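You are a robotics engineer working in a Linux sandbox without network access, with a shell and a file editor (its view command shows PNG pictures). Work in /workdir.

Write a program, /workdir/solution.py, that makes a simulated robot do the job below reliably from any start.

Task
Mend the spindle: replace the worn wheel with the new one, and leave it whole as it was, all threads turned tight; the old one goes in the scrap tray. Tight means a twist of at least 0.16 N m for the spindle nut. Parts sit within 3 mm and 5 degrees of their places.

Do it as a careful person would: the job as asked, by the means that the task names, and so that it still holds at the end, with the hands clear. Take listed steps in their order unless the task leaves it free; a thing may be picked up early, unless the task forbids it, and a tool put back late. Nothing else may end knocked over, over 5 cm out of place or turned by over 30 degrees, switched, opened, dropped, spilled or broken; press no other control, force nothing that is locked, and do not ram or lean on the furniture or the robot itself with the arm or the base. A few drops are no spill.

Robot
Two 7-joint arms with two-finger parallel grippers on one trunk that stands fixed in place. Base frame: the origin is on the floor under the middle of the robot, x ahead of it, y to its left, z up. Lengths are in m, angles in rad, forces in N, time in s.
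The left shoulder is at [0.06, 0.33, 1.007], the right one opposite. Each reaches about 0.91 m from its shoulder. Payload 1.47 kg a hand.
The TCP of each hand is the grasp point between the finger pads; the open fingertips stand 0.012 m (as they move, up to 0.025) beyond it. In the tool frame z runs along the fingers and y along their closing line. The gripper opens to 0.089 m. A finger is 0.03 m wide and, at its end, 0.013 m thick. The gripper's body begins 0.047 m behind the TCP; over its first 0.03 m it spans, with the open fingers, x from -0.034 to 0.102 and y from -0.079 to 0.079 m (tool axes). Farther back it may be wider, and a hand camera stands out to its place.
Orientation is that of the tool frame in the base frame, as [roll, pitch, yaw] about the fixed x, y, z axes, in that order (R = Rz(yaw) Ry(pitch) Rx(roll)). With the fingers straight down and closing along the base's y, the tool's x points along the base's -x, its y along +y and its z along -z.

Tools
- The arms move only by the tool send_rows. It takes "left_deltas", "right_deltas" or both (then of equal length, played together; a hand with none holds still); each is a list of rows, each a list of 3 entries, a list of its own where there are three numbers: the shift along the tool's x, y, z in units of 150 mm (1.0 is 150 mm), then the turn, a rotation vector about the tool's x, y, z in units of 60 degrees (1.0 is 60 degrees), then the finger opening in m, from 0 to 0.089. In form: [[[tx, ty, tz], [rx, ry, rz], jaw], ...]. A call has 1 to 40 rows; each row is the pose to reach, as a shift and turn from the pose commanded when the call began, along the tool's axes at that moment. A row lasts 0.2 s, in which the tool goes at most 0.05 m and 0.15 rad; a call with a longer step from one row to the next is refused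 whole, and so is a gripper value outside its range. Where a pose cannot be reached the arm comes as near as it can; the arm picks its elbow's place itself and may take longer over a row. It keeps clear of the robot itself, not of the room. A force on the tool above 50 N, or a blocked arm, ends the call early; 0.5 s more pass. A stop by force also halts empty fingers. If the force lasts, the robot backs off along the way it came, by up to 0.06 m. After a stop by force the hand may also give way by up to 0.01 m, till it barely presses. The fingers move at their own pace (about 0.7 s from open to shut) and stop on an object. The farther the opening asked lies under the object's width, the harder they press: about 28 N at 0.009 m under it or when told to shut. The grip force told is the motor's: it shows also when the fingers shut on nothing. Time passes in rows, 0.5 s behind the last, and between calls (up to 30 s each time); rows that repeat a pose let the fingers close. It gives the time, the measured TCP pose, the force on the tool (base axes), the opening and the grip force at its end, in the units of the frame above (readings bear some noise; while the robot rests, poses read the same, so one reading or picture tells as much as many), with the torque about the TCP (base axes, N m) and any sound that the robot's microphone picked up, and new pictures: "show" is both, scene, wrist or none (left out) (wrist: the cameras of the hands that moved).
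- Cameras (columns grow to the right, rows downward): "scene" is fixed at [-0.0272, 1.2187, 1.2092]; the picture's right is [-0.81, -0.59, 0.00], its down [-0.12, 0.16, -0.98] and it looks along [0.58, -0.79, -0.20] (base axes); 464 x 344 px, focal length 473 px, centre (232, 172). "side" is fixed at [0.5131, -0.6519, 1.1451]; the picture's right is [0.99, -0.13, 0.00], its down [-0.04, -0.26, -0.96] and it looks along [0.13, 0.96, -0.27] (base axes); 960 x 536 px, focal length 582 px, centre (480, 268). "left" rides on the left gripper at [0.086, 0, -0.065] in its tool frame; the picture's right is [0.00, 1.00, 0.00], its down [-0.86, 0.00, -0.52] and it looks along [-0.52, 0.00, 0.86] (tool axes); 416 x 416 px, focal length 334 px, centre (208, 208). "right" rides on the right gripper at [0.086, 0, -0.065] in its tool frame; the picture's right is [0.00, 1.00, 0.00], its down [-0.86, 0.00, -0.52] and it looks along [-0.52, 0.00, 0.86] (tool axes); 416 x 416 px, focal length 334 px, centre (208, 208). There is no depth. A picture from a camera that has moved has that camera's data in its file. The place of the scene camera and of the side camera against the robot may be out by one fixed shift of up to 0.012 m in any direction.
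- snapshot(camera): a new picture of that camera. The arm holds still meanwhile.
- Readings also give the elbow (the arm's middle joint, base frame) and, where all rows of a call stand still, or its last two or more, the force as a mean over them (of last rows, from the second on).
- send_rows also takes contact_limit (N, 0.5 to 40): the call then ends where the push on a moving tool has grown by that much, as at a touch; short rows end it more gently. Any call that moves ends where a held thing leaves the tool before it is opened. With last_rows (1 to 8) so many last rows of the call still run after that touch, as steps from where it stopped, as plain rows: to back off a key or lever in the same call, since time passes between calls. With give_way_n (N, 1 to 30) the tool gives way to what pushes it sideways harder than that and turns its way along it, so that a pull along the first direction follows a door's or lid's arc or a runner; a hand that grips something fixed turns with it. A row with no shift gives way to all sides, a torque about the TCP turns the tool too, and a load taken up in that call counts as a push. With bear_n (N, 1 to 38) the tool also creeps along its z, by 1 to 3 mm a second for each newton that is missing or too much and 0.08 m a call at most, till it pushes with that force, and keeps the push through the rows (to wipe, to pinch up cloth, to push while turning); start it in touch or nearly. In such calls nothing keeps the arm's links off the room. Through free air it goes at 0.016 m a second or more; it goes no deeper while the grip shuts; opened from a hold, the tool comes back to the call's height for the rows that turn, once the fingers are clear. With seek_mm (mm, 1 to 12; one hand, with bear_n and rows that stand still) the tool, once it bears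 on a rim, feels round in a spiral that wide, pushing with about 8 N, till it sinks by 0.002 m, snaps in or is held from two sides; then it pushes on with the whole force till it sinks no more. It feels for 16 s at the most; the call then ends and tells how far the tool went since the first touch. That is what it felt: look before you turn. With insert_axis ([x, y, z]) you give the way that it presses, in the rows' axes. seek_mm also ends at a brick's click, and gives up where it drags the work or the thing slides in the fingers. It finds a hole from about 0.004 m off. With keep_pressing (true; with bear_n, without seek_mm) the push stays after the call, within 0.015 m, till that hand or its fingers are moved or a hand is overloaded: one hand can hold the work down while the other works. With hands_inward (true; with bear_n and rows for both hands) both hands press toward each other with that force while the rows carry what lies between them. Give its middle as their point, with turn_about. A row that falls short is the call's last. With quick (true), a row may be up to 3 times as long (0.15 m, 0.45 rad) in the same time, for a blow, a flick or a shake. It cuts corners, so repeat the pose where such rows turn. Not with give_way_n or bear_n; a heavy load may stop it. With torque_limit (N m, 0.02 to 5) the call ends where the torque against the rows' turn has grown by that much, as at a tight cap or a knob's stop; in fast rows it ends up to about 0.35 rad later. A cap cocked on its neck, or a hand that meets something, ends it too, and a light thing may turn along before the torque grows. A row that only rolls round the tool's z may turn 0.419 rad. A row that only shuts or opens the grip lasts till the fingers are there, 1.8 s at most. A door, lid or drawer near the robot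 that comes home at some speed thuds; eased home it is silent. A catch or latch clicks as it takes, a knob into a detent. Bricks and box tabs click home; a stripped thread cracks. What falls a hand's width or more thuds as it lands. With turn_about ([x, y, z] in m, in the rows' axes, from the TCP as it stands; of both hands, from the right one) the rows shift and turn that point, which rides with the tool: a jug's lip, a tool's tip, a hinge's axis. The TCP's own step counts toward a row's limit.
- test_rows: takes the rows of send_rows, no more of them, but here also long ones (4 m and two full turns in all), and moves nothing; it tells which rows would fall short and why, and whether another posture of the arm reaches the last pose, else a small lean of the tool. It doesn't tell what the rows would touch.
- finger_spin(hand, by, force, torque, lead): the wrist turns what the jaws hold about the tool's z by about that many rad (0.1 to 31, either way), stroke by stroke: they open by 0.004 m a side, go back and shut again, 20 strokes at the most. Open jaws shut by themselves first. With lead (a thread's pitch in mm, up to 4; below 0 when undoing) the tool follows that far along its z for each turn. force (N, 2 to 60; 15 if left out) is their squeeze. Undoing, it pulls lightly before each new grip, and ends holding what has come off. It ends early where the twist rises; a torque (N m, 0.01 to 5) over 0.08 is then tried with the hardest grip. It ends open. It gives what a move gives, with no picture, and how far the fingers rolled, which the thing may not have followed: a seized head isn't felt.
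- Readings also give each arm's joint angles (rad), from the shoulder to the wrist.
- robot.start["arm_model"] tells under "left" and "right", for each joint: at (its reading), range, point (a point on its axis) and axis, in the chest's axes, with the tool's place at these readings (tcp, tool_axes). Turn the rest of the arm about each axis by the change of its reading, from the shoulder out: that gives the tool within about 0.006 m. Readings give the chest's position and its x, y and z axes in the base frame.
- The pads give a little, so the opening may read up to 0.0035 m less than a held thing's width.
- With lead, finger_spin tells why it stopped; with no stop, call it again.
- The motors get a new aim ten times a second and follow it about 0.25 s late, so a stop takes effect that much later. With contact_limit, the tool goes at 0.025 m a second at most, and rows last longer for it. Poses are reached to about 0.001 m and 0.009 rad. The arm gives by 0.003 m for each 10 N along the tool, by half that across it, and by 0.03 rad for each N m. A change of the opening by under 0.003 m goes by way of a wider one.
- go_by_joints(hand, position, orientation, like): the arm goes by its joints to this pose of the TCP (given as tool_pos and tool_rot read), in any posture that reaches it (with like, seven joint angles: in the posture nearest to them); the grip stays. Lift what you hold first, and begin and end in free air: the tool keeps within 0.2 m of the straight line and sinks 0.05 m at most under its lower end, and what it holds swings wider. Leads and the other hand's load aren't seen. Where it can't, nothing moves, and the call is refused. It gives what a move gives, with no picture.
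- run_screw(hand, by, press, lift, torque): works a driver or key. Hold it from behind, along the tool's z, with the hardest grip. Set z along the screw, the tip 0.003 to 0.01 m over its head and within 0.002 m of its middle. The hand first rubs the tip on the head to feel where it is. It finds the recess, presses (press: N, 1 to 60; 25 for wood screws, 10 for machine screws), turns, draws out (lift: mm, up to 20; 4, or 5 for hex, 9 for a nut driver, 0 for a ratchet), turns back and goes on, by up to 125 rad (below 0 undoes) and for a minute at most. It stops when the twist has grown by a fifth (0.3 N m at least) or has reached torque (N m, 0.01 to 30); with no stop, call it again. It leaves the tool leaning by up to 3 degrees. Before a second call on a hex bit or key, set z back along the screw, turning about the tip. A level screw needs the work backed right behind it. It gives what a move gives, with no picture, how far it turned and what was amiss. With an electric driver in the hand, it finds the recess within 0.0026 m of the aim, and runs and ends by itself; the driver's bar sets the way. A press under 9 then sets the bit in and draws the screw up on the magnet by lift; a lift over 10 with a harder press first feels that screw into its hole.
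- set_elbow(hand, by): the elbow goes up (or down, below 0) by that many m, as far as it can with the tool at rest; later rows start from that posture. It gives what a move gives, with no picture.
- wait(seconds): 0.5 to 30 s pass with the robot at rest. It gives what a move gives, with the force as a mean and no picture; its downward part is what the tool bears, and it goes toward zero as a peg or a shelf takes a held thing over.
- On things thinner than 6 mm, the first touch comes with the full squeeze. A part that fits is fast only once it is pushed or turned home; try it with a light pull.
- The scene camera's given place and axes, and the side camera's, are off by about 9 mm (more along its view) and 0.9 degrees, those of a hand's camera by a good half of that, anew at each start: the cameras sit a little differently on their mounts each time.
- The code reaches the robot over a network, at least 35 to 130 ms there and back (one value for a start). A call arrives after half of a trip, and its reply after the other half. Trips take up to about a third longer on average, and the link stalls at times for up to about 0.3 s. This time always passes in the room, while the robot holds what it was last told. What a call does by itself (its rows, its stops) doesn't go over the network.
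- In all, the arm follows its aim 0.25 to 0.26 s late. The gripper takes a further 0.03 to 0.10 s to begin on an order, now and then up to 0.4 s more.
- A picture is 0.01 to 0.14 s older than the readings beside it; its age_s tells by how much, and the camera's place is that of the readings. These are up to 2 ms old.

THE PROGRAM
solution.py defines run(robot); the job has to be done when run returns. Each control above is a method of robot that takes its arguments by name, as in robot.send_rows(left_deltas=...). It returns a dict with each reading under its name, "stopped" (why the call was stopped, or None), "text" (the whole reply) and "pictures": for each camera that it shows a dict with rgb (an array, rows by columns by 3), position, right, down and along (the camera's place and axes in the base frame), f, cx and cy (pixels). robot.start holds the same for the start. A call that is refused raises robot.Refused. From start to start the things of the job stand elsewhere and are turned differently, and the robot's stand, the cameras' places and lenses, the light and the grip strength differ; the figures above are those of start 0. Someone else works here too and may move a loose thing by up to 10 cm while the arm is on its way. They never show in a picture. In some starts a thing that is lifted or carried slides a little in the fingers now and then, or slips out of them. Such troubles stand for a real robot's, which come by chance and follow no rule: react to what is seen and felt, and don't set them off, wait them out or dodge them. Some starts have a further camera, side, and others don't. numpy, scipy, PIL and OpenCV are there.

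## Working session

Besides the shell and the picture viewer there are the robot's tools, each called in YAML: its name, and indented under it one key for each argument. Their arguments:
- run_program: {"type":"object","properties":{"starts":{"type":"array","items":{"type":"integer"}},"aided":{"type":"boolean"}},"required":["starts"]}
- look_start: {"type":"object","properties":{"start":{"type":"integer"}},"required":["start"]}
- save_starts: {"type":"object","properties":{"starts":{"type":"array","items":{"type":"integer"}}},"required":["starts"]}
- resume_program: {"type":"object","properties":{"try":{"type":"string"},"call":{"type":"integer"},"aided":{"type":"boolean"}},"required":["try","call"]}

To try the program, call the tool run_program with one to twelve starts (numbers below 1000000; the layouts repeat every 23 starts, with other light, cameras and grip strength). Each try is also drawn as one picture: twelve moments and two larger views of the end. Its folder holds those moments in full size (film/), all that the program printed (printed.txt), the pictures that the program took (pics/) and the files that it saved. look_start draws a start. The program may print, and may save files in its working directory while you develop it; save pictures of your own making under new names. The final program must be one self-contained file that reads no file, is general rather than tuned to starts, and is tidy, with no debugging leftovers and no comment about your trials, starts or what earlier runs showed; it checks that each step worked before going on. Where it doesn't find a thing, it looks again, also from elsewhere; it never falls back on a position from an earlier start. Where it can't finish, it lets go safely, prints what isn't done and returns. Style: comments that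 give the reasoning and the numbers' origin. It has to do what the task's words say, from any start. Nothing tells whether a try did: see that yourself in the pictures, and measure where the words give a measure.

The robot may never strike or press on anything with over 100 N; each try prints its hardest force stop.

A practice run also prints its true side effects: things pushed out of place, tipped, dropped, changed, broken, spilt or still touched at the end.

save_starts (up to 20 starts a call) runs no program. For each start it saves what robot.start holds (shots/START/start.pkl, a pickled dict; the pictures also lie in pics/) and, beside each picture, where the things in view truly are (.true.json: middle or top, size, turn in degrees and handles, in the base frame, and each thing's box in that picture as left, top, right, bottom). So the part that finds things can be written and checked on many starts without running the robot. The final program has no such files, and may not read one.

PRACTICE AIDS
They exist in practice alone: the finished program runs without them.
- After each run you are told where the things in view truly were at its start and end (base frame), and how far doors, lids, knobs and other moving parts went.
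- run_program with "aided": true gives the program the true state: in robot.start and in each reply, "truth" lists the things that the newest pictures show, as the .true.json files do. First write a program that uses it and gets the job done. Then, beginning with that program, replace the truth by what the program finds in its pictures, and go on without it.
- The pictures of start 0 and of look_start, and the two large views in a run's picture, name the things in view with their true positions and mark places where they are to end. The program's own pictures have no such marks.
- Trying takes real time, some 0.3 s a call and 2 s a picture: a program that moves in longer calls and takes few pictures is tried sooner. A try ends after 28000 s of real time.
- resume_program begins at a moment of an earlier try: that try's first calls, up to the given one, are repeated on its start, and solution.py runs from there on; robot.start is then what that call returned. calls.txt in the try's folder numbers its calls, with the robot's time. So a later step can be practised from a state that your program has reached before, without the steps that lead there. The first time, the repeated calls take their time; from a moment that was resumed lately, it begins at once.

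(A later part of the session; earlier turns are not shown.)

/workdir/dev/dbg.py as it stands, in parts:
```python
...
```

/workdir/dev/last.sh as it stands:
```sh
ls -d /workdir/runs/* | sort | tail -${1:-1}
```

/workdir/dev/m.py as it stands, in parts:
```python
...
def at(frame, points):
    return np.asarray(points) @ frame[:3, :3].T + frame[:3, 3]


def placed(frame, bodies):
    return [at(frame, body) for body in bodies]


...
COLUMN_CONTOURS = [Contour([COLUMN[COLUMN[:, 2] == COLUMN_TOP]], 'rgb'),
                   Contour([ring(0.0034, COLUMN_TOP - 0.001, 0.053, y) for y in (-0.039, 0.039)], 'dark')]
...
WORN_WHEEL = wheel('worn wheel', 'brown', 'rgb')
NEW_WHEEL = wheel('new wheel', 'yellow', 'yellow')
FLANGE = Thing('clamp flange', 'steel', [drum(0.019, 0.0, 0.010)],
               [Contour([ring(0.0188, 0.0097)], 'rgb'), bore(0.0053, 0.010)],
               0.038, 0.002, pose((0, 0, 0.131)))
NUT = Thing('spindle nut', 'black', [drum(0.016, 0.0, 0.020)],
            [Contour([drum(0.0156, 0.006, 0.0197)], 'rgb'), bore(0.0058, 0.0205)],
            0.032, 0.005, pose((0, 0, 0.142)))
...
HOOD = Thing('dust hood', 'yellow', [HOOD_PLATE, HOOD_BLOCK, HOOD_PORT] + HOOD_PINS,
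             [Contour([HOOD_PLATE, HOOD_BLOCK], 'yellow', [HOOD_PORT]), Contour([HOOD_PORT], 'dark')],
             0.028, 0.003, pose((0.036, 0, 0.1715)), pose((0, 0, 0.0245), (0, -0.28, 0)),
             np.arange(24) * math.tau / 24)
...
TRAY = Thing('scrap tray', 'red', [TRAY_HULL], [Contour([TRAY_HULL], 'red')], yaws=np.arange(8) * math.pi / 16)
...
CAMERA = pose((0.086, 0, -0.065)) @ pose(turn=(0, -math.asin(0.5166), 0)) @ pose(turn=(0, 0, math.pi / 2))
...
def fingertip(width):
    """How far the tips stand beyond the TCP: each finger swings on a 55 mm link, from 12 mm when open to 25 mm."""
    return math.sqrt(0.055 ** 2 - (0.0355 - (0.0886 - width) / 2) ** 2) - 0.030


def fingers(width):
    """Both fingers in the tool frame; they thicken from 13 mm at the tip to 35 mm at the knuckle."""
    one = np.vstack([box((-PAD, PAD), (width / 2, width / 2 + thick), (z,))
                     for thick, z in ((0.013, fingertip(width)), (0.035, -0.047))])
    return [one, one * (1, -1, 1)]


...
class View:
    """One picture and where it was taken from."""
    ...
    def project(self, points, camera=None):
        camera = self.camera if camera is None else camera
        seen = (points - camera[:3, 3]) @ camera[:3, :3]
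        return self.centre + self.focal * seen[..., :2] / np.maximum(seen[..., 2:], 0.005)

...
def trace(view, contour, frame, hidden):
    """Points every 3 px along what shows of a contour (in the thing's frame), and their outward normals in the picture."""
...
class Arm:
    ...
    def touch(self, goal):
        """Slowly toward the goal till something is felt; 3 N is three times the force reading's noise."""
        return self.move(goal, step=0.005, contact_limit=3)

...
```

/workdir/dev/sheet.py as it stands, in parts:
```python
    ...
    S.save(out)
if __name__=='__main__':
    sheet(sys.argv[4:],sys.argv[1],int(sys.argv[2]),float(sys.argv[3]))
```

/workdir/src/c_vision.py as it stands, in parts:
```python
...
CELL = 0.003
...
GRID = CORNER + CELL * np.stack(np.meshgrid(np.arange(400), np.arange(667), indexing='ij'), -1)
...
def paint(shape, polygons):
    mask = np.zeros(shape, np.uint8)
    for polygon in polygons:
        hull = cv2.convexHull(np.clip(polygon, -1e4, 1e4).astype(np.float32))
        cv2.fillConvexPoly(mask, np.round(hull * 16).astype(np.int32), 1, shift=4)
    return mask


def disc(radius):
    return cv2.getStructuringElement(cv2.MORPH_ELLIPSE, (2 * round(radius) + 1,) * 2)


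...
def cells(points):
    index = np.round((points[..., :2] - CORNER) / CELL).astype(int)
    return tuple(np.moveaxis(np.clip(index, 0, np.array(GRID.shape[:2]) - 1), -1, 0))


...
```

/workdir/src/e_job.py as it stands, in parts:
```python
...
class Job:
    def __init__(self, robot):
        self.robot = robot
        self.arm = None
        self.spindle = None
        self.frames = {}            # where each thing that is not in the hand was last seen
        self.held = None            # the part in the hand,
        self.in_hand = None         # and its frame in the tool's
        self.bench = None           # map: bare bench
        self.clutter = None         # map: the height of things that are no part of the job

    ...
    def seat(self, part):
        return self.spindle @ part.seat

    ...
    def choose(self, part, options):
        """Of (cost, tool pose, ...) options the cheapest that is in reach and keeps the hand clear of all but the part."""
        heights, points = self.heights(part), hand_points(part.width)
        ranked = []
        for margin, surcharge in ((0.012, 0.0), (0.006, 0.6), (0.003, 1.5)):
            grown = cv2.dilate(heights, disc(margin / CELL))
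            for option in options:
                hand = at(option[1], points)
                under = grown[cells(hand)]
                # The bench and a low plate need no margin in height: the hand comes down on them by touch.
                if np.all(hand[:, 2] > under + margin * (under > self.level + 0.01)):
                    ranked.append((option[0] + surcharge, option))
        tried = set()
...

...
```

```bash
        for _, option in sorted(ranked, key=lambda entry: entry[0]):
            if id(option) not in tried and self.arm.chain.reaches(self.over(option[1])) and self.arm.chain.reaches(option[1]):
                return option
            tried.add(id(option))
        raise Trouble(f'there is no clear way for the hand with the {part.name}')

    def turns(self, frame):
        """The frame turned about the vertical to every 15 degrees, each with a cost that favours the spindle's heading."""
        for yaw in np.arange(-11, 13) * math.pi / 12:
            turn = heading(self.spindle) + yaw - heading(frame)
            yield 0.4 * abs(yaw), upright(frame[:3, 3], turn) @ pose(-frame[:3, 3]) @ frame

    def plan_grip(self, part):
        """The tool's pose, and the part's frame in it."""
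        frame = self.frames[part]
        leans = np.radians([0, 10, 20, 30, 40])
        if part is HOOD:
            options = [(abs(yaw) + 2 * abs(lean - leans[1]), frame @ grip_on(part, yaw, lean), frame)
                       for yaw in np.arange(-4, 5) * math.pi / 12 for lean in leans]
        else:
            options = [(cost + 2 * lean, turned @ grip_on(part, 0, lean), turned)
                       for cost, turned in self.turns(frame) for lean in leans]
        _, tool, frame = self.choose(part, options)
        return tool, inv(tool) @ frame

    def plan_release(self, target, any_heading):
        """The tool's pose that has the held part at the target, and the part's frame there."""
        turns = self.turns(target) if any_heading else [(0.0, target)]
        return self.choose(self.held, [(cost, frame @ inv(self.in_hand), frame) for cost, frame in turns])[1:]

    # ------------------------------------------------------------ finding the spindle, mapping the bench

    def aimed(self, point, distance, yaw, lean):
        """The tool pointing at a point, leaning toward the shoulder; yaw is counted from the arm's own direction."""
        bearing = self.arm.chain.bearing(pose(point))
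        return upright(point, bearing) @ pose(turn=(0, -lean, 0)) @ hand_down(yaw) @ pose((0, 0, -distance))

    def take_arm(self, point):
        """The nearer arm goes over this point with its elbow up; the other makes room."""
        arms = sorted((Arm(self.robot, hand) for hand in ('left', 'right')),
                      key=lambda arm: apart(arm.chain.shoulder, pose(point)))
        self.arm, idle = arms
        x, y, _ = idle.chain.shoulder[:3, 3]
        idle.move(pose((x + 0.3 - idle.aim[0, 3], 1.3 * y - idle.aim[1, 3], 0)) @ idle.aim)

    def find_spindle(self):
        views = [View(picture) for picture in self.robot.start['pictures'].values()]
        for point in sight_hood(views):
            if self.arm is None:
                self.take_arm(point)
            # From 0.2 m off the hand is safe even if the point is several cm wrong.
            for yaw in (-1.2, 0.0, 1.2):
                goal = self.aimed(point, 0.2, yaw, 0.45)
                posture = self.arm.chain.posture(goal)
                if posture is None:
                    continue
                self.arm.settle(goal, posture)
                view = self.arm.look()
                near = np.linalg.norm(GRID - point[:2], axis=2) < 0.2
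                for frame in candidates(view, HOOD, point[2] - 0.75 * HOOD.height, view.hidden(), near):
                    frame = pose((0, 0, point[2] - frame[2, 3])) @ frame @ pose(turn=(0, 0.28, 0))
                    share = 0.0
                    for search in (20, 6, 0):
                        frame, share = fit(view, HOOD.contours, frame, (0.03, 0.03, 0.03, 0.002, 0.002, 0.3), view.hidden(), search)
                    if share > FITS:
                        self.spindle = upright(frame[:3, 3], heading(frame)) @ inv(HOOD.seat)
                        return view
        raise GiveUp('the spindle was not found')

    def stations(self):
        """Poses from which the camera looks straight down on the bench from 0.45 m, overlapping by more than half."""
        for y in (0.3, 0.1, -0.1, -0.3):
            tool = self.spindle @ pose((-0.06, y, 0.35)) @ hand_down(0, NADIR)
            if self.arm.chain.reaches(tool):
                yield tool

    def survey(self):
        views = [self.find_spindle()]
        hood = at(self.spindle, (0.0, 0.0, 0.17))
        # Views from all round part the camera's level offset from the spindle's place; leaning ones, its height.
        for distance, yaw, lean in ((0.09, -2.3, 0.1), (0.14, -1.1, 0.3), (0.08, 0.0, 0.1), (0.08, 0.0, 0.6),
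                                    (0.09, 1.1, 0.1), (0.14, 2.3, 0.3), (0.10, 1.3, 0.5)):
            self.go(self.aimed(hood, distance, yaw, lean))
            views.append(self.arm.look())
        for tool in self.stations():
            self.go(tool)
            views.append(self.arm.look())
        self.spindle, self.arm.mount, share = calibrate(views, self.spindle)
        if share < FITS:
            raise GiveUp('the spindle does not look as it should')
        self.frames = {part: self.seat(part) for part in (HOOD, NUT, FLANGE, WORN_WHEEL)}
        self.bench = np.any([view.plan(view.colour('bench'), self.level) for view in views], 0)
        for thing in (TRAY, NEW_WHEEL):
            if not any(self.spot(view, thing) for view in views[::-1]):
                raise GiveUp(f'the {thing.name} was not found')
        self.map_clutter(views)

    def map_clutter(self, views):
        """Whatever else stands on the bench: a point is empty if some picture shows the bench through it."""
        bench = cv2.morphologyEx(self.bench.astype(np.uint8), cv2.MORPH_OPEN, disc(2))
        known = cv2.dilate(footprint(self.bodies() + placed(self.frames[TRAY], TRAY.bodies)).astype(np.uint8), disc(4))
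        # Stains are closed over.
        self.bench = cv2.morphologyEx(bench | known, cv2.MORPH_CLOSE, disc(5)) > 0
        table = paint(bench.shape, [np.argwhere(self.bench)[:, ::-1]]) > 0
        solid = cv2.erode(table.astype(np.uint8), disc(5)) > self.bench
        through = [view.colour('bench') for view in views]
        self.clutter = np.full(bench.shape, self.level, np.float32)
        for height in (0.015, 0.03, 0.05, 0.075, 0.1, 0.15, 0.2):
            self.clutter[solid] = self.level + height
            points = np.c_[GRID[solid], np.full(solid.sum(), self.level + height)]
            solid[solid] = ~np.any([view.lookup(mask, points) for view, mask in zip(views, through)], 0)

    # ------------------------------------------------------------ finding a thing

    def ground(self, point):
        """The height of what a part that lies at this point rests on."""
        if footprint(placed(self.spindle, [BASE_PLATE]))[cells(point)]:
            return self.level + BASE_PLATE[:, 2].max()
        if TRAY in self.frames and footprint(placed(self.frames[TRAY], TRAY.bodies))[cells(point)]:
            return self.level + TRAY_FLOOR
        return self.level

    def spot(self, view, thing, near=None):
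        """Find a thing that lies on the bench or in the tray in this picture."""
        others = [body for other, frame in self.frames.items() if other not in (thing, TRAY)
                  for body in placed(frame, other.bodies)]
        hidden = view.hidden(placed(self.spindle, SPINDLE[1:]) + others + self.load(view))
        plate = view.mask(placed(self.spindle, [BASE_PLATE]), 2)
        # Printed pictures and things on the floor have no bench next to them.
        beside = view.plan(view.colour('bench') | view.colour('red') | plate, self.level).astype(np.float32)
        allowed = cv2.blur(beside, (2 * round(thing.radius / CELL) + 9,) * 2) > 0.25
        allowed &= np.linalg.norm(GRID - self.spindle[:2, 3], axis=2) < 0.55
        for frame in candidates(view, thing, self.level, hidden | (plate if thing is NUT else False), allowed):
            if thing is not TRAY:
                frame = raised(frame, self.ground(frame[:3, 3]) - self.level)
            frame, share = fit(view, thing.contours, frame, ON_GROUND, hidden)
            if share > FITS:
                self.frames[thing] = frame
                return True
        return False

    def on_spindle(self, part, above=0.0):
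        """Look whether the part is on the spindle, about this far over its seat; if so its frame is noted."""
        self.travel(self.spindle @ pose((0, 0, TRAVEL - 0.03 * (part is not HOOD))) @ hand_down(0, 0.1))
        view = self.arm.look()
        hidden = view.hidden([] if part is HOOD else placed(self.spindle, [COLUMN, drum(0.005, 0.135, SHAFT_TIP)]))
        frame, share = fit(view, part.contours, raised(self.seat(part), above), ON_SPINDLE, hidden)
        if share > FITS:
            self.frames[part] = frame
        return share > FITS

    def search(self, thing):
        """Look for a thing whose place is not known: on the spindle, then all over the bench."""
        self.frames.pop(thing, None)
        if thing is not TRAY and self.on_spindle(thing):
            return
        for tool in self.stations():
            self.travel(tool)
            if self.spot(self.arm.look(), thing):
                return
        raise Trouble(f'the {thing.name} is nowhere to be seen')

    # ------------------------------------------------------------ taking up

    def close_on(self, part, tool, in_hand):
        if self.arm.touch(tool) and self.arm.aim[2, 3] > tool[2, 3] + 0.003:
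            raise Trouble(f'the fingers met something over the {part.name}')
        self.arm.move(jaw=0.0)
        self.held, self.in_hand = part, in_hand
        del self.frames[part]
        self.check_hold()

    def unscrew(self):
        """The nut is some six turns on.  The hand drifts as it spins, so it is set anew every two."""
        for _ in range(8):
            tool = self.frames[NUT] @ grip_on(NUT, 0, 0)
            self.arm.settle(raised(tool, 0.04))
            self.go(tool, jaw=NUT.width + SPARE)
            self.arm.spin(-2, 0.6)
            if self.arm.says('come off'):
                self.arm.jaw = 0.0
                self.held, self.in_hand = NUT, inv(grip_on(NUT, 0, 0))
                del self.frames[NUT]
                self.go(raised(self.arm.aim, 0.04), step=0.01)
                self.arm.settle(raised(tool, 0.05))
                return
            self.arm.jaw = NUT.width + SPARE
            self.go(raised(self.arm.aim, 0.04))
            self.frames[NUT] = raised(self.seat(NUT), min(NUT_LOOSE, self.frames[NUT][2, 3] - self.seat(NUT)[2, 3] + 2 * PITCH))
        raise GiveUp('the spindle nut does not come off')

    def take_up(self, part):
        self.arm.jaw = min(OPEN, part.width + SPARE)
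        if self.site(part) == 'spindle':
            tool, in_hand = self.plan_grip(part)
            self.travel(raised(tool, 0.03))
            if part is NUT:
                return self.unscrew()
        else:
            # Someone may have moved it: look on the way down, and again until it is where the hand is aimed.
            for _ in range(TRIES):
                before = self.frames[part]
                self.travel(raised(self.plan_grip(part)[0], 0.06 + (part is HOOD) * 0.01))
                if not self.spot(self.arm.look(), part):
                    self.search(part)
                elif apart(before, self.frames[part]) < 0.012:
                    break
            else:
                raise Trouble(f'the {part.name} does not stay where it was seen')
            tool, in_hand = self.plan_grip(part)
            if np.linalg.norm(tool[:3, :3] - self.arm.aim[:3, :3]) > 0.5:
                self.travel(raised(tool, 0.04))
        self.go(raised(tool, 0.025))
        self.close_on(part, tool, in_hand)
        self.go(raised(self.arm.aim, 0.05), step=0.008)

    # ------------------------------------------------------------ putting down

    def measure_hold(self, view):
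        """Where the held part lies in the fingers now."""
        part = self.held
        results = [fit(view, part.contours, view.tool @ self.in_hand @ pose(turn=(0, swing, 0)), IN_FINGERS, view.hidden(), 18)
                   for swing in (0.0, -0.2, 0.2)]
        frame, share = max(results, key=lambda result: result[1])
        if share > FITS:
            self.in_hand = inv(view.tool) @ frame
        return share > FITS

    def free_spots(self, part):
        """Resting frames on bare bench, best first: roomy, beside the spindle, and well within reach."""
        free = self.bench & (self.heights() <= self.level + 1e-4)
        free &= ~footprint(placed(self.frames[TRAY], TRAY.bodies))
        room = CELL * cv2.distanceTransform(free.astype(np.uint8), cv2.DIST_L2, 5) - part.radius
        stretch = np.linalg.norm(GRID - self.arm.chain.shoulder[:2, 3], axis=2)
        score = (np.minimum(room, 0.07) - 0.1 * np.linalg.norm(GRID - self.spindle[:2, 3], axis=2)
                 - np.maximum(0, stretch - 0.63) - 10 * (room < 0.015))
        for _ in range(8):
            cell = np.unravel_index(score.argmax(), score.shape)
            if score[cell] > -1:
                yield upright((*GRID[cell], self.level), heading(self.spindle)) @ pose(-part.middle) @ part.rest
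            score[np.linalg.norm(GRID - GRID[cell], axis=2) < 0.05] = -10

    def is_bare(self, view, part, frame):
        under = cv2.dilate(footprint(placed(frame, part.bodies)).astype(np.uint8), disc(7)) > 0
        shown = view.plan(~view.hidden(self.load(view) + placed(self.spindle, SPINDLE)), self.level)
        return np.sum(under & shown & ~view.plan(view.colour('bench'), self.level)) * CELL ** 2 < 0.0004

    def let_go(self, frame):
        part, self.held = self.held, None
        self.frames[part] = frame
        self.go(self.arm.aim, jaw=part.width + 0.012)
        self.go(raised(self.arm.aim, 0.06), step=0.015)

    def lower(self, target):
        part = self.held
        tool, target = self.plan_release(target, True)
        self.travel(raised(tool, 0.03))
        self.measure_hold(self.arm.look())
        tool = target @ inv(self.in_hand)
        self.go(raised(tool, 0.012))
        touched = self.arm.touch(raised(tool, -0.01))
        self.check_hold()
        if not touched or self.arm.aim[2, 3] > tool[2, 3] + 0.006:
            raise Trouble(f'the {part.name} did not come down where it should')
        self.let_go(target)
        if not self.spot(self.arm.look(), part):
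            self.search(part)

    def put_on_bench(self):
        part = self.held
        for target in self.free_spots(part):
            try:
                tool, target = self.plan_release(target, True)
            except Trouble:
                continue
            self.travel(self.over(tool))
            if self.is_bare(self.arm.look(), part, target):
                return self.lower(target)
        raise Trouble(f'there is no free spot for the {part.name}')

    def put_in_tray(self):
        for _ in range(TRIES):
            before = self.frames[TRAY]
            tool, _ = self.plan_release(raised(before, TRAY_FLOOR), True)
            self.travel(raised(tool, 0.13))
            if not self.spot(self.arm.look(), TRAY):
                self.search(TRAY)
            elif apart(before, self.frames[TRAY]) < 0.012:
                return self.lower(upright(self.frames[TRAY][:3, 3] + (0, 0, TRAY_FLOOR), 0))
        raise Trouble('the scrap tray does not stay where it was seen')

    # ------------------------------------------------------------ putting together

    def gap(self, seat):
        """How far the held part is over its seat."""
        return (self.arm.felt() @ self.in_hand)[2, 3] - seat[2, 3]

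    def put_on_shaft(self):
        part = self.held
        loose = NUT_LOOSE if part is NUT else 0.0
        tool, seat = self.plan_release(raised(self.seat(part), loose), True)
        clear = self.level + SHAFT_TIP - seat[2, 3]
        self.travel(raised(tool, clear + 0.02))
        if not self.measure_hold(self.arm.look()):
            raise Trouble(f'the {part.name} cannot be made out in the fingers')
        tool = seat @ inv(self.in_hand)
        self.go(raised(tool, clear + 0.005))
        self.arm.touch(raised(tool, -0.004))
        # It may stand on the shaft's tip or on the shoulder under the thread; feeling round finds the way on.
        for _ in range(2):
            self.check_hold()
            if self.gap(seat) > 0.0025:
                self.arm.bear(6, seek_mm=4)
        self.check_hold()
        if self.gap(seat) > 0.0025:
            raise Trouble(f'the {part.name} does not go down the shaft')
        self.let_go(seat)
        if not self.on_spindle(part, loose):
            self.search(part)

    def put_on_column(self):
        tool, seat = self.plan_release(self.seat(HOOD), False)
        # From 45 mm up the camera sees the column's holes under the hood, so both are measured in one picture.
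        self.travel(raised(tool, 0.045))
        view = self.arm.look()
        if not self.measure_hold(view):
            raise Trouble('the dust hood cannot be made out in the fingers')
        column, share = fit(view, COLUMN_CONTOURS, self.spindle, (0.001, 0.001, 0.0005, 1e-4, 1e-4, 0.005),
                            view.hidden(self.load(view)), 0)
        tool = self.arm.aim @ inv(view.tool) @ (column if share > FITS else self.spindle) @ HOOD.seat @ inv(self.in_hand)
        self.go(raised(tool, 0.015))
        self.arm.touch(raised(tool, -0.003))
        self.check_hold()
        # The pins are 9 mm long.  A wider spiral than 2 mm would slide them off the column's top.
        if self.gap(seat) > 0.005:
            self.arm.bear(12, seek_mm=2)
        if self.gap(seat) > 0.005:
            raise Trouble('the pins of the dust hood miss their holes')
        for force in (12, 20):
            if not self.arm.says('snap'):
                self.arm.bear(force)
        self.let_go(seat)
        if not self.on_spindle(HOOD):
            self.search(HOOD)

    def tighten(self):
        for _ in range(8):
            tool = pose((0, 0, self.frames[NUT][2, 3] - self.seat(NUT)[2, 3])) @ self.seat(NUT) @ grip_on(NUT, 0, 0)
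            self.arm.settle(raised(tool, 0.04))
            self.go(tool, jaw=NUT.width + SPARE)
            self.arm.spin(2, TIGHT)
            tight = self.arm.says('rose to the torque')
            self.arm.jaw = NUT.width + SPARE
            self.go(raised(self.arm.aim, 0.04))
            self.arm.settle(raised(tool, 0.04))
            if not self.on_spindle(NUT, self.frames[NUT][2, 3] - self.seat(NUT)[2, 3]):
                raise GiveUp('the spindle nut is no longer on the shaft')
            if tight:
                return
        raise GiveUp('the spindle nut does not get tight')

    # ------------------------------------------------------------ the steps

    def bring(self, part, site):
        """Take a part to the bench, the tray or the spindle, from wherever it is or gets to."""
        for _ in range(TRIES):
            try:
                if not self.held and part not in self.frames:
                    self.search(part)
                if not self.held and self.site(part) != site:
                    self.take_up(part)
                if self.held:
                    {'bench': self.put_on_bench, 'tray': self.put_in_tray,
                     'spindle': self.put_on_column if part is HOOD else self.put_on_shaft}[site]()
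                if self.site(part) == site:
                    return
            except Trouble as trouble:
                print(f'Trying again: {trouble}.')
                self.arm.move(self.over(self.arm.aim), jaw=None if self.held else OPEN, step=0.015)
                self.arm.settle(self.arm.aim)
        raise GiveUp(f'the {part.name} could not be brought to the {site}')

    def steps(self):
        yield 'find the spindle, the new wheel and the tray', self.survey
        for part in (HOOD, NUT, FLANGE):
            yield f'take off the {part.name}', lambda part=part: self.bring(part, 'bench')
        yield 'scrap the worn wheel', lambda: self.bring(WORN_WHEEL, 'tray')
        for part in (NEW_WHEEL, FLANGE, NUT):
            yield f'put on the {part.name}', lambda part=part: self.bring(part, 'spindle')
        yield 'tighten the spindle nut', self.tighten
        yield 'put on the dust hood', lambda: self.bring(HOOD, 'spindle')

    def withdraw(self):
        """Set down what is still held, and take the hand up and back from the work."""
        if self.held:
            try:
                self.put_on_bench()
            except Trouble as trouble:
                print(f'Not set down: {trouble}.')
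        if self.spindle is not None:
            self.arm.move(self.over(self.arm.aim))
            self.arm.move(self.spindle @ pose((-0.15, 0, 0.36)) @ hand_down(0, NADIR))


def run(robot):
    job = Job(robot)
    steps = list(job.steps())
    try:
        while steps:
            steps[0][1]()
            steps.pop(0)
    except (GiveUp, Trouble, robot.Refused) as reason:
        print(f'Stopped: {reason}.')
        print('Not done: ' + '; '.join(name for name, _ in steps) + '.')
    job.withdraw()
E
cat > dev/dbg.py <<'E'


# ======== development hooks
import pickle as _pk, functools as _ft, traceback as _tb, time as _time
np.set_printoptions(precision=1, suppress=True, linewidth=170)
_L = {'truth': {}, 'views': [], 'job': None, 'n': 0, 'fits': []}
class _Proxy:
    def __init__(s, r): s.r = r; s.start = r.start; s.Refused = r.Refused; s.note(r.start)
    def note(s, rep):
        for t in rep.get('truth', []) or []: _L['truth'][t['name']] = dict(t, n=_L['n'])
    def __getattr__(s, k):
        def call(**kw):
            _L['n'] += 1
            try: rep = getattr(s.r, k)(**kw)
            except s.Refused as e:
                _log('   REFUSED', k, e); raise
            s.note(rep)
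            ex = [x for x in rep['text'].split('\n') if not x.startswith(('left_', 'right_', 'clock', 'chest', 'left joints allow', 'right joints allow'))]
            ex = [x[:170].replace("the force on the tool changed by as much as was asked; the commanded pose now lies on the row's line, as far along as the tool got", 'touch') for x in ex if x.strip()]
            if ex and k != 'snapshot':
                h = _L['job'].arm.hand if _L['job'].arm else 'left'
                _log('   #%d' % _L['n'], k, {a: b for a, b in kw.items() if a in ('bear_n', 'seek_mm', 'by')}, rep.get(h + '_tool_pos'), rep.get(h + '_width'), rep.get(h + '_force'), ex)
            return rep
        return call
_f = None
def _log(*a):
    print(*a, file=_f, flush=True)
def _err(name, frame):
    t = _L['truth'].get({'scrap tray': 'scrap'}.get(name, name))
    if not t: return ''
    if name == 'scrap tray': return 'err %s' % ((frame[:3, 3] + (0, 0, 0.004) - t['top']) * 1000)
    c = {'dust hood': (-0.023, 0, -0.0025), 'spindle nut': (0, 0, 0.01), 'clamp flange': (0, 0, 0.005)}.get(name, (0, 0, 0.008))
    return 'err %s true %s tilt %s/%.1f age %d' % ((at(frame, c) - t['centre']) * 1000, t['centre'], t.get('tilt'), math.degrees(tilt(frame)), _L['n'] - t['n'])
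def _wrap(cls, name, after=None, before=False):
    fn = getattr(cls, name)
    @_ft.wraps(fn)
    def w(self, *a, **k):
        ar = [getattr(x, 'name', x) for x in a if isinstance(x, (Thing, str))]
        if before: _log('#%d' % _L['n'], name, ar)
        out = fn(self, *a, **k)
        if after: after(self, a, out)
        return out
    setattr(cls, name, w)
for _n in ('bring', 'take_up', 'search', 'put_on_bench', 'put_in_tray', 'put_on_shaft', 'put_on_column', 'tighten', 'withdraw'): _wrap(Job, _n, before=True)
def _shares():
    s = [round(x[-1], 2) for x in _L['fits'][_L.get('k', 0):]]; _L['k'] = len(_L['fits']); return s
_wrap(Job, 'spot', lambda s, a, o: _log('  #%d spot' % _L['n'], a[1].name, o, _shares(), _err(a[1].name, s.frames[a[1]]) if o else _L['truth'].get(a[1].name)))
_wrap(Job, 'on_spindle', lambda s, a, o: _log('  #%d on_spindle' % _L['n'], a[0].name, o, _shares(), ('off seat %s ' % ((s.frames[a[0]] - s.seat(a[0]))[:3, 3] * 1000) + _err(a[0].name, s.frames[a[0]])) if o else _L['truth'].get(a[0].name)))
_wrap(Job, 'measure_hold', lambda s, a, o: _log('  #%d hold' % _L['n'], s.held.name, o, _shares(), s.in_hand[:3, 3] * 1000, 'rot', np.degrees(Rotation.from_matrix(s.in_hand[:3, :3] @ np.diag([1, -1, -1])).as_rotvec()), _err(s.held.name, a[0].tool @ s.in_hand)))
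_wrap(Job, 'plan_grip', lambda s, a, o: _log('  grip yaw %.0f lean %.0f' % (math.degrees(wrap(heading(o[0]) - heading(s.spindle))), 180 - math.degrees(tilt(o[0]))), o[1][:3, 3] * 1000))
_wrap(Job, 'is_bare', lambda s, a, o: _log('  bare', o, at(inv(s.spindle), a[2][:3, 3]) * 1000))
_wrap(Job, 'gap', lambda s, a, o: _log('  gap %.1f' % (o * 1000)))
_wrap(Job, 'find_spindle', lambda s, a, o: _log('first', _shares(), s.spindle[:3, 3] * 1000, '%.1f' % math.degrees(heading(s.spindle))))
def _sv(s, a, o):
    d = inv(CAMERA) @ s.arm.mount
    _log('spindle', s.spindle[:3, 3] * 1000, '%.2f' % math.degrees(heading(s.spindle)), 'cal', d[:3, 3] * 1000, Rotation.from_matrix(d[:3, :3]).as_rotvec() * 1000)
    im = np.dstack([np.clip((s.heights() - s.level) * 1200, 0, 255), s.bench * 120, (s.heights() > s.level + 1e-4) * 160]).astype(np.uint8)
    cv2.imwrite('map.png', im[::-1, ::-1, ::-1])
_wrap(Job, 'survey', _sv)
_fit0 = fit
def fit(view, contours, start, spread, hidden, search=10):
    o = _fit0(view, contours, start, spread, hidden, search)
    name = [t.name for t in (HOOD, NUT, FLANGE, WORN_WHEEL, NEW_WHEEL, TRAY) if t.contours is contours] + ['column']
    _L['fits'].append((view.n, name[0], start, spread, np.packbits(hidden), search, o[0], o[1]))
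    return o
_cal0 = calibrate
def calibrate(v, s):
    o = _cal0(v, s); _log('calibration share %.2f' % o[2]); _L['cal'] = (len(v), s, o); return o
_look0 = Arm.look
def _look(self):
    v = _look0(self); v.n = len(_L['views'])
    _L['views'].append(dict(rgb=v.rgb.astype(np.uint8), f=v.focal, cx=v.centre[0] + .5, cy=v.centre[1] + .5, tool=v.tool, width=v.width, call=_L['n'], aim=self.aim,
                            truth={k: t for k, t in _L['truth'].items() if t['n'] == _L['n']}))
    return v
Arm.look = _look
_init0 = Job.__init__
def _init(self, r): _init0(self, r); _L['job'] = self
Job.__init__ = _init
_print0 = print
def print(*a, **k):
    _print0(*a, **k)
    if 'file' not in k: _print0('>>>', '#%d' % _L['n'], *a, file=_f, flush=True)
_run0 = run
def run(robot):
    global _f
    _f = open('log.txt', 'w'); t = _time.process_time()
    try: _run0(_Proxy(robot))
    except Exception:
        print(_tb.format_exc()[-900:])
    j = _L['job']
    _log('calls', _L['n'], 'cpu %.0f' % (_time.process_time() - t))
    _pk.dump(dict(views=_L['views'], fits=_L['fits'], cal=_L.get('cal'), spindle=j.spindle, mount=j.arm.mount if j.arm else None), open('data.pkl', 'wb'))
E
cat > dev/build.sh <<'E'
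cd /workdir
cat src/a_head.py src/b_things.py src/c_vision.py src/d_arm.py src/e_job.py > dev/m.py
if [ "$1" = final ]; then cp dev/m.py solution.py; else cat dev/m.py dev/dbg.py > solution.py; fi
python3 -c "import ast;ast.parse(open('/workdir/solution.py').read())" && wc -l solution.py
E
bash dev/build.sh; python3 dev/t1.py | tail -23 | cut -c1-28,60-130; python3 - <<'E'
import pickle
st=pickle.load(open('/workdir/shots/0/start.pkl','rb')); print([k for k in st])
E
```

```text
1203 solution.py
0 [[[-22.0, 14.0, -9.0], [-18.0, 51.0]], [[-34.0, 26.0, 3.0], [98.0, -94.0, -33.0], [194.0, -70.0, 
1 [[[-22.0, 4.0, -9.0], [86.0, -57.0]], [[-22.0, 4.0, -9.0], [86.0, -44.0, -105.0], [266.0, 28.0, -
2 [[[-10.0, 4.0, -9.0], [1220, 111.0]], [[-10.0, 4.0, -9.0], [-34.0, -92.0, 111.0], [74.0, 76.0, -1
3 [[[-22.0, -22.0, 3.0], [860, -45.0]], [[-22.0, -22.0, 3.0], [86.0, 38.0, -105.0], [218.0, 98.0, -
4 [[[-22.0, 16.0, 3.0], [74.0, -45.0]], [[-22.0, 16.0, 3.0], [74.0, -104.0, -45.0], [182.0, -44.0, 
5 [[[-12.0, 31.0, 3.0], [1080, 51.0]], [[-12.0, 31.0, 3.0], [108.0, -5.0, -81.0], [-48.0, -209.0, -
6 [[[2.0, -10.0, -9.0], [122, 39.0]], [[-10.0, -22.0, 3.0], [110.0, 26.0, -81.0], [254.0, 26.0, -18
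7 [[[-10.0, -8.0, -9.0], [12, -45.0]], [[-10.0, -20.0, 3.0], [98.0, 28.0, -93.0], [230.0, 28.0, -16
8 [[[-22.0, -8.0, -9.0], [140, 255.0]], [[-22.0, -8.0, -9.0], [98.0, -32.0, -105.0], [122.0, 148.0,
9 [[[2.0, 4.0, -21.0], [110.0, -129.0]], [[2.0, 4.0, -21.0], [122.0, -44.0, -105.0], [-226.0, -20.0
10 [[[2.0, 16.0, -21.0], [-588.0, 207.0]], [[-10.0, -8.0, -21.0], [230.0, 16.0, -141.0], [122.0, -6
11 [[[-22.0, 4.0, -9.0], [980, 147.0]], [[-34.0, 16.0, 15.0], [62.0, -32.0, -93.0]]] 0.3
12 [[[-22.0, 26.0, 15.0], [72.0, 111.0]], [[-34.0, 26.0, 15.0], [62.0, -46.0, -81.0], [-106.0, 122.
13 [[[0.0, -5.0, -21.0], [360, -105.0]], [[0.0, 7.0, -21.0], [-132.0, -41.0, 87.0], [144.0, 55.0, -
14 [[[-10.0, 4.0, -21.0], [10, -105.0]], [[2.0, 16.0, -33.0], [-106.0, -80.0, 87.0], [122.0, 64.0, 
15 [[[-22.0, 16.0, -9.0], [72.0, -225.0]], [[-22.0, 16.0, -9.0], [74.0, -56.0, -105.0], [146.0, 172
16 [[[-10.0, 4.0, -9.0], [120, 99.0]], [[-10.0, -32.0, 3.0], [110.0, 16.0, -93.0], [-118.0, 28.0, 9
17 [[[-22.0, 4.0, -9.0], [-1.0, -105.0]], [[-22.0, 4.0, -21.0], [98.0, -32.0, -105.0], [218.0, -44.
18 [[[2.0, -32.0, 3.0], [158.0, 63.0]], [[26.0, -20.0, -21.0], [158.0, 28.0, -105.0], [-166.0, -8.0
19 [[[-10.0, 4.0, -9.0], [74.0, 63.0]], [[2.0, 16.0, -21.0], [86.0, 100.0, -129.0], [-94.0, -68.0, 
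20 [[[-10.0, 4.0, -9.0], [12, -57.0]], [[-22.0, 16.0, 3.0], [110.0, 4.0, -69.0], [206.0, -20.0, -18
21 [[[2.0, -8.0, -21.0], [15.0, -81.0]], [[2.0, -8.0, -21.0], [110.0, -740.0, -249.0], [218.0, -836
22 [[[-10.0, 26.0, -9.0], [90, -93.0]], [[-22.0, 26.0, 3.0], [86.0, -46.0, -81.0], [242.0, -58.0, -
['stopped', 'text', 'clock', 'left_tool_pos', 'left_tool_rot', 'left_force', 'left_moment', 'left_width', 'left_grip_force', 'left_joint angles', 'left_elbow', 'right_tool_pos', 'right_tool_rot', 'right_force', 'right_moment', 'right_width', 'right_grip_force', 'right_joint angles', 'right_elbow', 'chest position', 'chest axes', 'pictures']
```

run_program:
  starts: [0]
  aided: true

```text
start 0: the program ran to its end; ended at 326 s after 110 calls; force stops 0; side effects: none; picture: runs/012_start0/film.png
truly, at the start (base frame, m): backing flange middle [0.705, 0.25, 0.82], turned -90.0 degrees; sanding drum middle [0.705, 0.25, 0.834], turned -90.0 degrees; spacer middle [0.705, 0.25, 0.849], turned -90.0 degrees; new wheel middle [0.629, 0.422, 0.748], turned 120.0 degrees; clamp flange middle [0.705, 0.25, 0.876], turned -90.0 degrees; spindle nut middle [0.705, 0.25, 0.892], turned -90.0 degrees; dust hood middle [0.718, 0.25, 0.909], turned -90.0 degrees; worn wheel middle [0.705, 0.25, 0.863], turned -90.0 degrees; scrap top [0.645, -0.05, 0.744], turned -90.0 degrees
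truly, at the end (base frame, m): backing flange middle [0.705, 0.25, 0.82], turned -90.0 degrees; sanding drum middle [0.705, 0.25, 0.834], turned -90.0 degrees; spacer middle [0.705, 0.25, 0.849], turned -90.0 degrees; new wheel middle [0.629, 0.422, 0.748], turned 120.0 degrees; clamp flange middle [0.705, 0.25, 0.876], turned -90.0 degrees; spindle nut middle [0.596, 0.103, 0.75], turned -90.0 degrees; dust hood middle [0.635, 0.584, 0.755], turned -90.0 degrees; worn wheel middle [0.705, 0.25, 0.863], turned -90.0 degrees; scrap top [0.645, -0.05, 0.744], turned -90.0 degrees
Trying again: there is no clear way for the hand with the clamp flange.
Trying again: there is no clear way for the hand with the clamp flange.
Trying again: there is no clear way for the hand with the clamp flange.
Trying again: there is no clear way for the hand with the clamp flange.
Trying again: there is no clear way for the hand with the clamp flange.
Trying again: there is no clear way for the hand with the clamp flange.
Stopped: the clamp flange could not be brought to the bench.
Not done: take off the clamp flange; scrap the worn wheel; put on the new wheel; put on the clamp flange; put on the spindle nut; tighten the spindle nut; put on the dust hood.
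```

```bash
cd /workdir; cat runs/012_start0/log.txt | cut -c1-260; ls runs/012_start0
```

```text
first [np.float64(1.0), np.float64(1.0), np.float64(1.0)] [697.5 247.3 735.9] -0.3
calibration share 0.91
  #37 spot scrap tray True [np.float64(1.0)] err [-1.2  0.3 -0.3]
  #37 spot new wheel False [] {'name': 'new wheel', 'centre': [0.629, 0.422, 0.748], 'size': [0.058, 0.058, 0.016], 'yaw': 120.0, 'tilt': 0, 'foot_top_z': [0.74, 0.756], 'n': 37}
  #37 spot new wheel True [np.float64(0.84)] err [-0.8  1.1 -1. ] true [0.629, 0.422, 0.748] tilt 0/0.1 age 0
spindle [705.6 250.3 739. ] -0.07 cal [-8.5 -0.5  0. ] [-2.7 -0.8 -4.8]
#37 bring ['dust hood', 'bench']
#37 take_up ['dust hood']
  grip yaw 0 lean 10 [-4.   0.  29.7]
   #44 send_rows {} [0.7416, 0.2508, 0.9906] 0.0279 [0.4, 0.3, -1.1] ['heard: pop']
#44 put_on_bench []
  bare True [-50.3 333.6  24.5]
  #53 hold dust hood True [np.float64(0.69), np.float64(0.67), np.float64(0.59)] [-5.3  0.2 29.1] rot [  0.  -10.3  -0.2] err [ 0.9  0.3 -0.3] true [0.632, 0.583, 0.785] tilt 16/15.6 age 0
   #55 send_rows {} [0.6479, 0.5838, 0.7925] 0.0279 [0.5, 0.0, -0.6] ['stopped in row 5 (left hand): touch']
  #59 spot dust hood True [np.float64(0.92)] err [ 0.  -0.4 -1.6] true [0.635, 0.584, 0.755] tilt 17/16.4 age 0
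#59 bring ['spindle nut', 'bench']
#59 take_up ['spindle nut']
  grip yaw 0 lean 10 [-4.4  0.  31.5]
   #66 finger_spin {'by': -12.566370614359172} [0.7033, 0.2495, 0.913] 0.048 [-0.1, 0.1, -0.6] ['fingers rolled: -12.566', 'strokes: 6']
   #70 finger_spin {'by': -12.566370614359172} [0.7046, 0.2501, 0.9168] 0.048 [-0.3, 0.2, 0.3] ['fingers rolled: -12.566', 'strokes: 6']
   #74 finger_spin {'by': -12.566370614359172} [0.7057, 0.249, 0.9193] 0.048 [0.0, -0.4, 0.2] ['fingers rolled: -12.566', 'strokes: 6']
   #78 finger_spin {'by': -12.566370614359172} [0.703, 0.2499, 0.9233] 0.0319 [-0.7, -0.1, -0.4] ['fingers rolled: -2.793', 'strokes: 2', 'stopped: it has come off its thread and is still held']
#80 put_on_bench []
  bare True [-108.4 -146.5    0. ]
  #90 hold spindle nut True [np.float64(1.0), np.float64(0.55), np.float64(0.71)] [ 0.6  0.3 27.9] rot [ 0. -0. -0.] err [ 1.   0.3 -0.3] true [0.596, 0.103, 0.781] tilt 0/0.1 age 0
   #92 send_rows {} [0.5954, 0.1036, 0.7687] 0.0319 [-0.4, 0.3, 0.5] ['stopped in row 5 (left hand): touch']
  #96 spot spindle nut True [np.float64(0.8)] err [-0.1 -0.3 -0.4] true [0.596, 0.103, 0.75] tilt 0/0.0 age 0
#96 bring ['clamp flange', 'bench']
#96 take_up ['clamp flange']
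>>> #96 Trying again: there is no clear way for the hand with the clamp flange.
#98 take_up ['clamp flange']
>>> #98 Trying again: there is no clear way for the hand with the clamp flange.
#100 take_up ['clamp flange']
>>> #100 Trying again: there is no clear way for the hand with the clamp flange.
#102 take_up ['clamp flange']
>>> #102 Trying again: there is no clear way for the hand with the clamp flange.
#104 take_up ['clamp flange']
>>> #104 Trying again: there is no clear way for the hand with the clamp flange.
#106 take_up ['clamp flange']
>>> #106 Trying again: there is no clear way for the hand with the clamp flange.
>>> #108 Stopped: the clamp flange could not be brought to the bench.
>>> #108 Not done: take off the clamp flange; scrap the worn wheel; put on the new wheel; put on the clamp flange; put on the spindle nut; tighten the spindle nut; put on the dust hood.
#108 withdraw []
calls 110 cpu 9
calls.txt
data.pkl
film
film.png
log.txt
map.png
pics
printed.txt
solution.py
```

View /workdir/runs/012_start0/map.png

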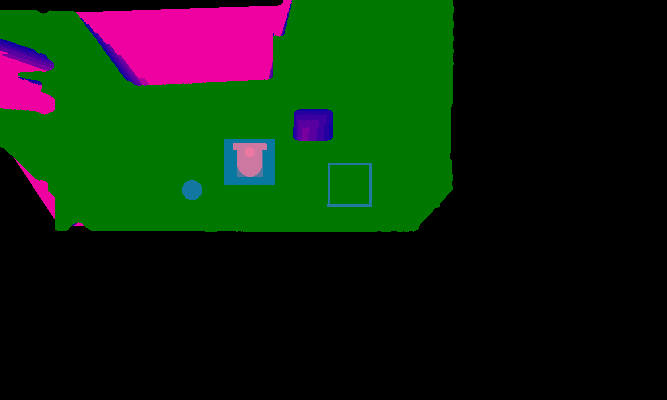

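```bash
cd /workdir; python3 - <<'E'
s=open('src/e_job.py').read()
s=s.replace('''                hand = at(option[1], points)
                under = grown[cells(hand)]
                # The bench and a low plate need no margin in height: the hand comes down on them by touch.
                if np.all(hand[:, 2] > under + margin * (under > self.level + 0.01)):
''','''                hand = at(option[1], points)
                # The fingers need no margin in height: they come down by touch, just over what the part lies on.
                if np.all(hand[:, 2] > grown[cells(hand)] + margin * (points[:, 2] <= -0.047)):
''')
s=s.replace('''        score = (np.minimum(room, 0.07) - 0.1 * np.linalg.norm(GRID - self.spindle[:2, 3], axis=2)
                 - np.maximum(0, stretch - 0.63) - 10 * (room < 0.015))
''','''        inland = CELL * cv2.distanceTransform(self.table.astype(np.uint8), cv2.DIST_L2, 5)
        score = (np.minimum(room, 0.05) + 0.5 * np.minimum(inland, 0.13) - np.maximum(0, stretch - 0.63)
                 - 0.15 * np.linalg.norm(GRID - self.spindle[:2, 3], axis=2) - 10 * (room < 0.015))
''')
s=s.replace('''        table = paint(bench.shape, [np.argwhere(self.bench)[:, ::-1]]) > 0
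        solid = cv2.erode(table.astype(np.uint8), disc(5)) > self.bench
''','''        self.table = paint(bench.shape, [np.argwhere(self.bench)[:, ::-1]])
        solid = cv2.erode(self.table, disc(5)) > self.bench
''')
s=s.replace("self.table.astype(np.uint8)","self.table")
s=s.replace('''        self.bench = None           # map: bare bench
''','''        self.table = None           # map: the bench top
        self.bench = None           # map: where it is bare
''')
open('src/e_job.py','w').write(s)
s=open('dev/dbg.py').read()
s=s.replace("round(x[-1], 2)","round(float(x[-1]), 2)").replace("if o else _L['truth'].get(a[1].name)","if o else _err(a[1].name, np.eye(4))").replace("if o else _L['truth'].get(a[0].name)","if o else _err(a[0].name, s.seat(a[0]))")
open('dev/dbg.py','w').write(s)
E
bash dev/build.sh
```

```text
1204 solution.py
```

run_program:
  starts: [0]
  aided: true

```text
start 0: the program ran to its end; ended at 371 s after 153 calls; force stops 0; side effects: none; picture: runs/013_start0/film.png
truly, at the start (base frame, m): backing flange middle [0.705, 0.25, 0.82], turned -90.0 degrees; sanding drum middle [0.705, 0.25, 0.834], turned -90.0 degrees; spacer middle [0.705, 0.25, 0.849], turned -90.0 degrees; new wheel middle [0.629, 0.422, 0.748], turned 120.0 degrees; clamp flange middle [0.705, 0.25, 0.876], turned -90.0 degrees; spindle nut middle [0.705, 0.25, 0.892], turned -90.0 degrees; dust hood middle [0.718, 0.25, 0.909], turned -90.0 degrees; worn wheel middle [0.705, 0.25, 0.863], turned -90.0 degrees; scrap top [0.645, -0.05, 0.744], turned -90.0 degrees
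truly, at the end (base frame, m): backing flange middle [0.705, 0.25, 0.82], turned -90.0 degrees; sanding drum middle [0.705, 0.25, 0.834], turned -90.0 degrees; spacer middle [0.705, 0.25, 0.849], turned -90.0 degrees; new wheel middle [0.629, 0.422, 0.748], turned 120.0 degrees; clamp flange middle [0.687, 0.373, 0.745], turned 15.0 degrees; spindle nut middle [0.647, 0.11, 0.75], turned -105.0 degrees; dust hood middle [0.637, 0.569, 0.755], turned -90.0 degrees; worn wheel middle [0.572, 0.251, 0.748], turned 180.0 degrees; scrap top [0.645, -0.05, 0.744], turned -90.0 degrees
Trying again: there is no clear way for the hand with the worn wheel.
Trying again: there is no clear way for the hand with the worn wheel.
Trying again: there is no clear way for the hand with the worn wheel.
Trying again: there is no clear way for the hand with the worn wheel.
Trying again: there is no clear way for the hand with the worn wheel.
Trying again: there is no clear way for the hand with the worn wheel.
Stopped: the worn wheel could not be brought to the tray.
Not done: scrap the worn wheel; put on the new wheel; put on the clamp flange; put on the spindle nut; tighten the spindle nut; put on the dust hood.
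```

```bash
cd /workdir; cat $(bash dev/last.sh)/log.txt | cut -c1-230 | tail -n +22
```

```text
#76 put_on_bench []
  bare True [ -57.1 -140.2   -0. ]
  #86 hold spindle nut True [1.0, 0.61, 1.0] [ 1.5 -0.2 29.8] rot [-0.3  0.1 -0. ] err [ 1.2 -0.3  0.8] true [0.648, 0.111, 0.779] tilt 1/0.4 age 0
   #88 send_rows {} [0.6473, 0.1104, 0.7698] 0.0322 [-0.2, -0.9, 0.3] ['stopped in row 5 (left hand): touch']
  #92 spot spindle nut True [0.82] err [ 1.6 -0.2  0.1] true [0.647, 0.11, 0.75] tilt 0/0.1 age 0
#92 bring ['clamp flange', 'bench']
#92 take_up ['clamp flange']
  grip yaw 0 lean 0 [-0.  0. 26.]
#100 put_on_bench []
  bare True [-18.5 123.9   0. ]
  #110 hold clamp flange True [0.97, 0.41, 0.97] [-0.2 -0.2 25.7] rot [-0.1 -1.5 -0. ] err [0.1 1.4 0.7] true [0.686, 0.373, 0.774] tilt 0/1.7 age 0
   #112 send_rows {} [0.6869, 0.3733, 0.7664] 0.0382 [-0.5, 1.3, -0.4] ['stopped in row 4 (left hand): touch']
  #116 spot clamp flange True [1.0] err [-0.5  0.9  0.5] true [0.687, 0.373, 0.745] tilt 0/0.9 age 0
#116 bring ['worn wheel', 'tray']
#116 take_up ['worn wheel']
  grip yaw 0 lean 0 [-0.   0.  23.2]
#124 put_in_tray []
>>> #124 Trying again: there is no clear way for the hand with the worn wheel.
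#126 put_in_tray []
>>> #126 Trying again: there is no clear way for the hand with the worn wheel.
#128 put_in_tray []
>>> #128 Trying again: there is no clear way for the hand with the worn wheel.
#130 put_in_tray []
>>> #130 Trying again: there is no clear way for the hand with the worn wheel.
#132 put_in_tray []
>>> #132 Trying again: there is no clear way for the hand with the worn wheel.
#134 put_in_tray []
>>> #134 Trying again: there is no clear way for the hand with the worn wheel.
>>> #136 Stopped: the worn wheel could not be brought to the tray.
>>> #136 Not done: scrap the worn wheel; put on the new wheel; put on the clamp flange; put on the spindle nut; tighten the spindle nut; put on the dust hood.
#136 withdraw []
#136 put_on_bench []
  bare True [-132.3    0.7    0. ]
  #145 hold worn wheel True [0.88, 0.48, 0.84] [-1.8  0.  23.4] rot [ 0.5 -0.7 -0. ] err [ 0.4  2.2 -1.6] true [0.572, 0.251, 0.779] tilt 1/0.9 age 0
   #147 send_rows {} [0.5722, 0.2506, 0.7625] 0.0579 [-0.8, -0.1, 0.9] ['stopped in row 5 (left hand): touch']
  #151 spot worn wheel True [0.78] err [-0.4  0.3 -1.1] true [0.572, 0.251, 0.748] tilt 0/0.3 age 0
calls 153 cpu 10
```

```bash
cd /workdir; cat > dev/off.py <<'E'
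import sys; sys.path.insert(0,'/workdir/dev')
from m import *
import m, pickle, glob
from PIL import Image
np.set_printoptions(precision=2,suppress=True,linewidth=160)
TH={t.name:t for t in (HOOD, NUT, FLANGE, WORN_WHEEL, NEW_WHEEL, TRAY)}
def rundir(r): return glob.glob('/workdir/runs/%s*'%r)[0] if not r.startswith('/') else r
def load(r):
    D=pickle.load(open(rundir(r)+'/data.pkl','rb')); V=[]
    for d in D['views']:
        v=View(d,d['tool'],D['mount'] if D['mount'] is not None else CAMERA,d['width']); v.call=d['call']; v.truth=d['truth']; v.aim=d['aim']; V.append(v)
    return D,V
def img(v,sc=2,txt=''):
    im=cv2.resize(v.rgb.astype(np.uint8),None,fx=sc,fy=sc,interpolation=cv2.INTER_CUBIC)
    cv2.putText(im,'#%d %s'%(v.call,txt),(3,14),0,0.5,(255,0,255),1); return im
def dots(im,uv,sc,col=(255,0,255),r=1):
    for p in uv: cv2.circle(im,tuple(np.round((p+.5)*sc-.5).astype(int).tolist()),r,col,-1)
def hulls(im,v,bodies,sc,col=(0,255,255)):
    for b in bodies: cv2.polylines(im,[np.round(cv2.convexHull(((v.project(b)+.5)*sc-.5).astype(np.float32))).astype(np.int32)],True,col,1)
def save(ims,f='/workdir/v/a.png',cols=3):
    h=max(i.shape[0] for i in ims);w=max(i.shape[1] for i in ims)
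    S=np.zeros((h*((len(ims)+cols-1)//cols),w*min(cols,len(ims)),3),np.uint8)
    for k,i in enumerate(ims): S[k//cols*h:k//cols*h+i.shape[0],k%cols*w:k%cols*w+i.shape[1]]=i
    Image.fromarray(S).save(f)
def overlay(v,name,frame,hidden,sc=2,txt=''):
    im=img(v,sc,txt)
    for c in (TH[name].contours if name in TH else COLUMN_CONTOURS):
        p,n=trace(v,c,frame,hidden); dots(im,v.project(at(frame,p)),sc,r=0 if sc<1.5 else 1)
    return im
if __name__=='__main__':
    D,V=load(sys.argv[1]); calls=[int(x) for x in sys.argv[4:]]; sc=float(sys.argv[2]); ims=[]
    for k,v in enumerate(V):
        if v.call in calls:
            F=[f for f in D['fits'] if f[0]==k]
            if F:
                f=max(F,key=lambda f:f[-1]); ims.append(overlay(v,f[1],f[6],np.unpackbits(f[4]).reshape(v.shape)>0,sc,'%s %.2f'%(f[1],f[-1])))
            else: ims.append(img(v,sc))
    save(ims,cols=int(sys.argv[3]))
E
python3 - <<'E'
import sys; sys.path.insert(0,'/workdir/dev')
from off import *
D,V=load('013'); ims=[]
for v in V:
    if v.call in (37,86,116,145):
        im=img(v,2,'w %.4f'%v.width); hulls(im,v,placed(v.tool,fingers(v.width)),2)
        for z in np.arange(0,0.06,0.01):
            for t in (0,0.01,0.02,0.03):
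                for s in (1,-1): dots(im,v.project(at(v.tool,[(0.015,s*(v.width/2+t),fingertip(v.width)-z)])),2,(255,0,0),2)
        ims.append(im[330:])
save(ims,cols=2)
E
```

```text
(no output)
```

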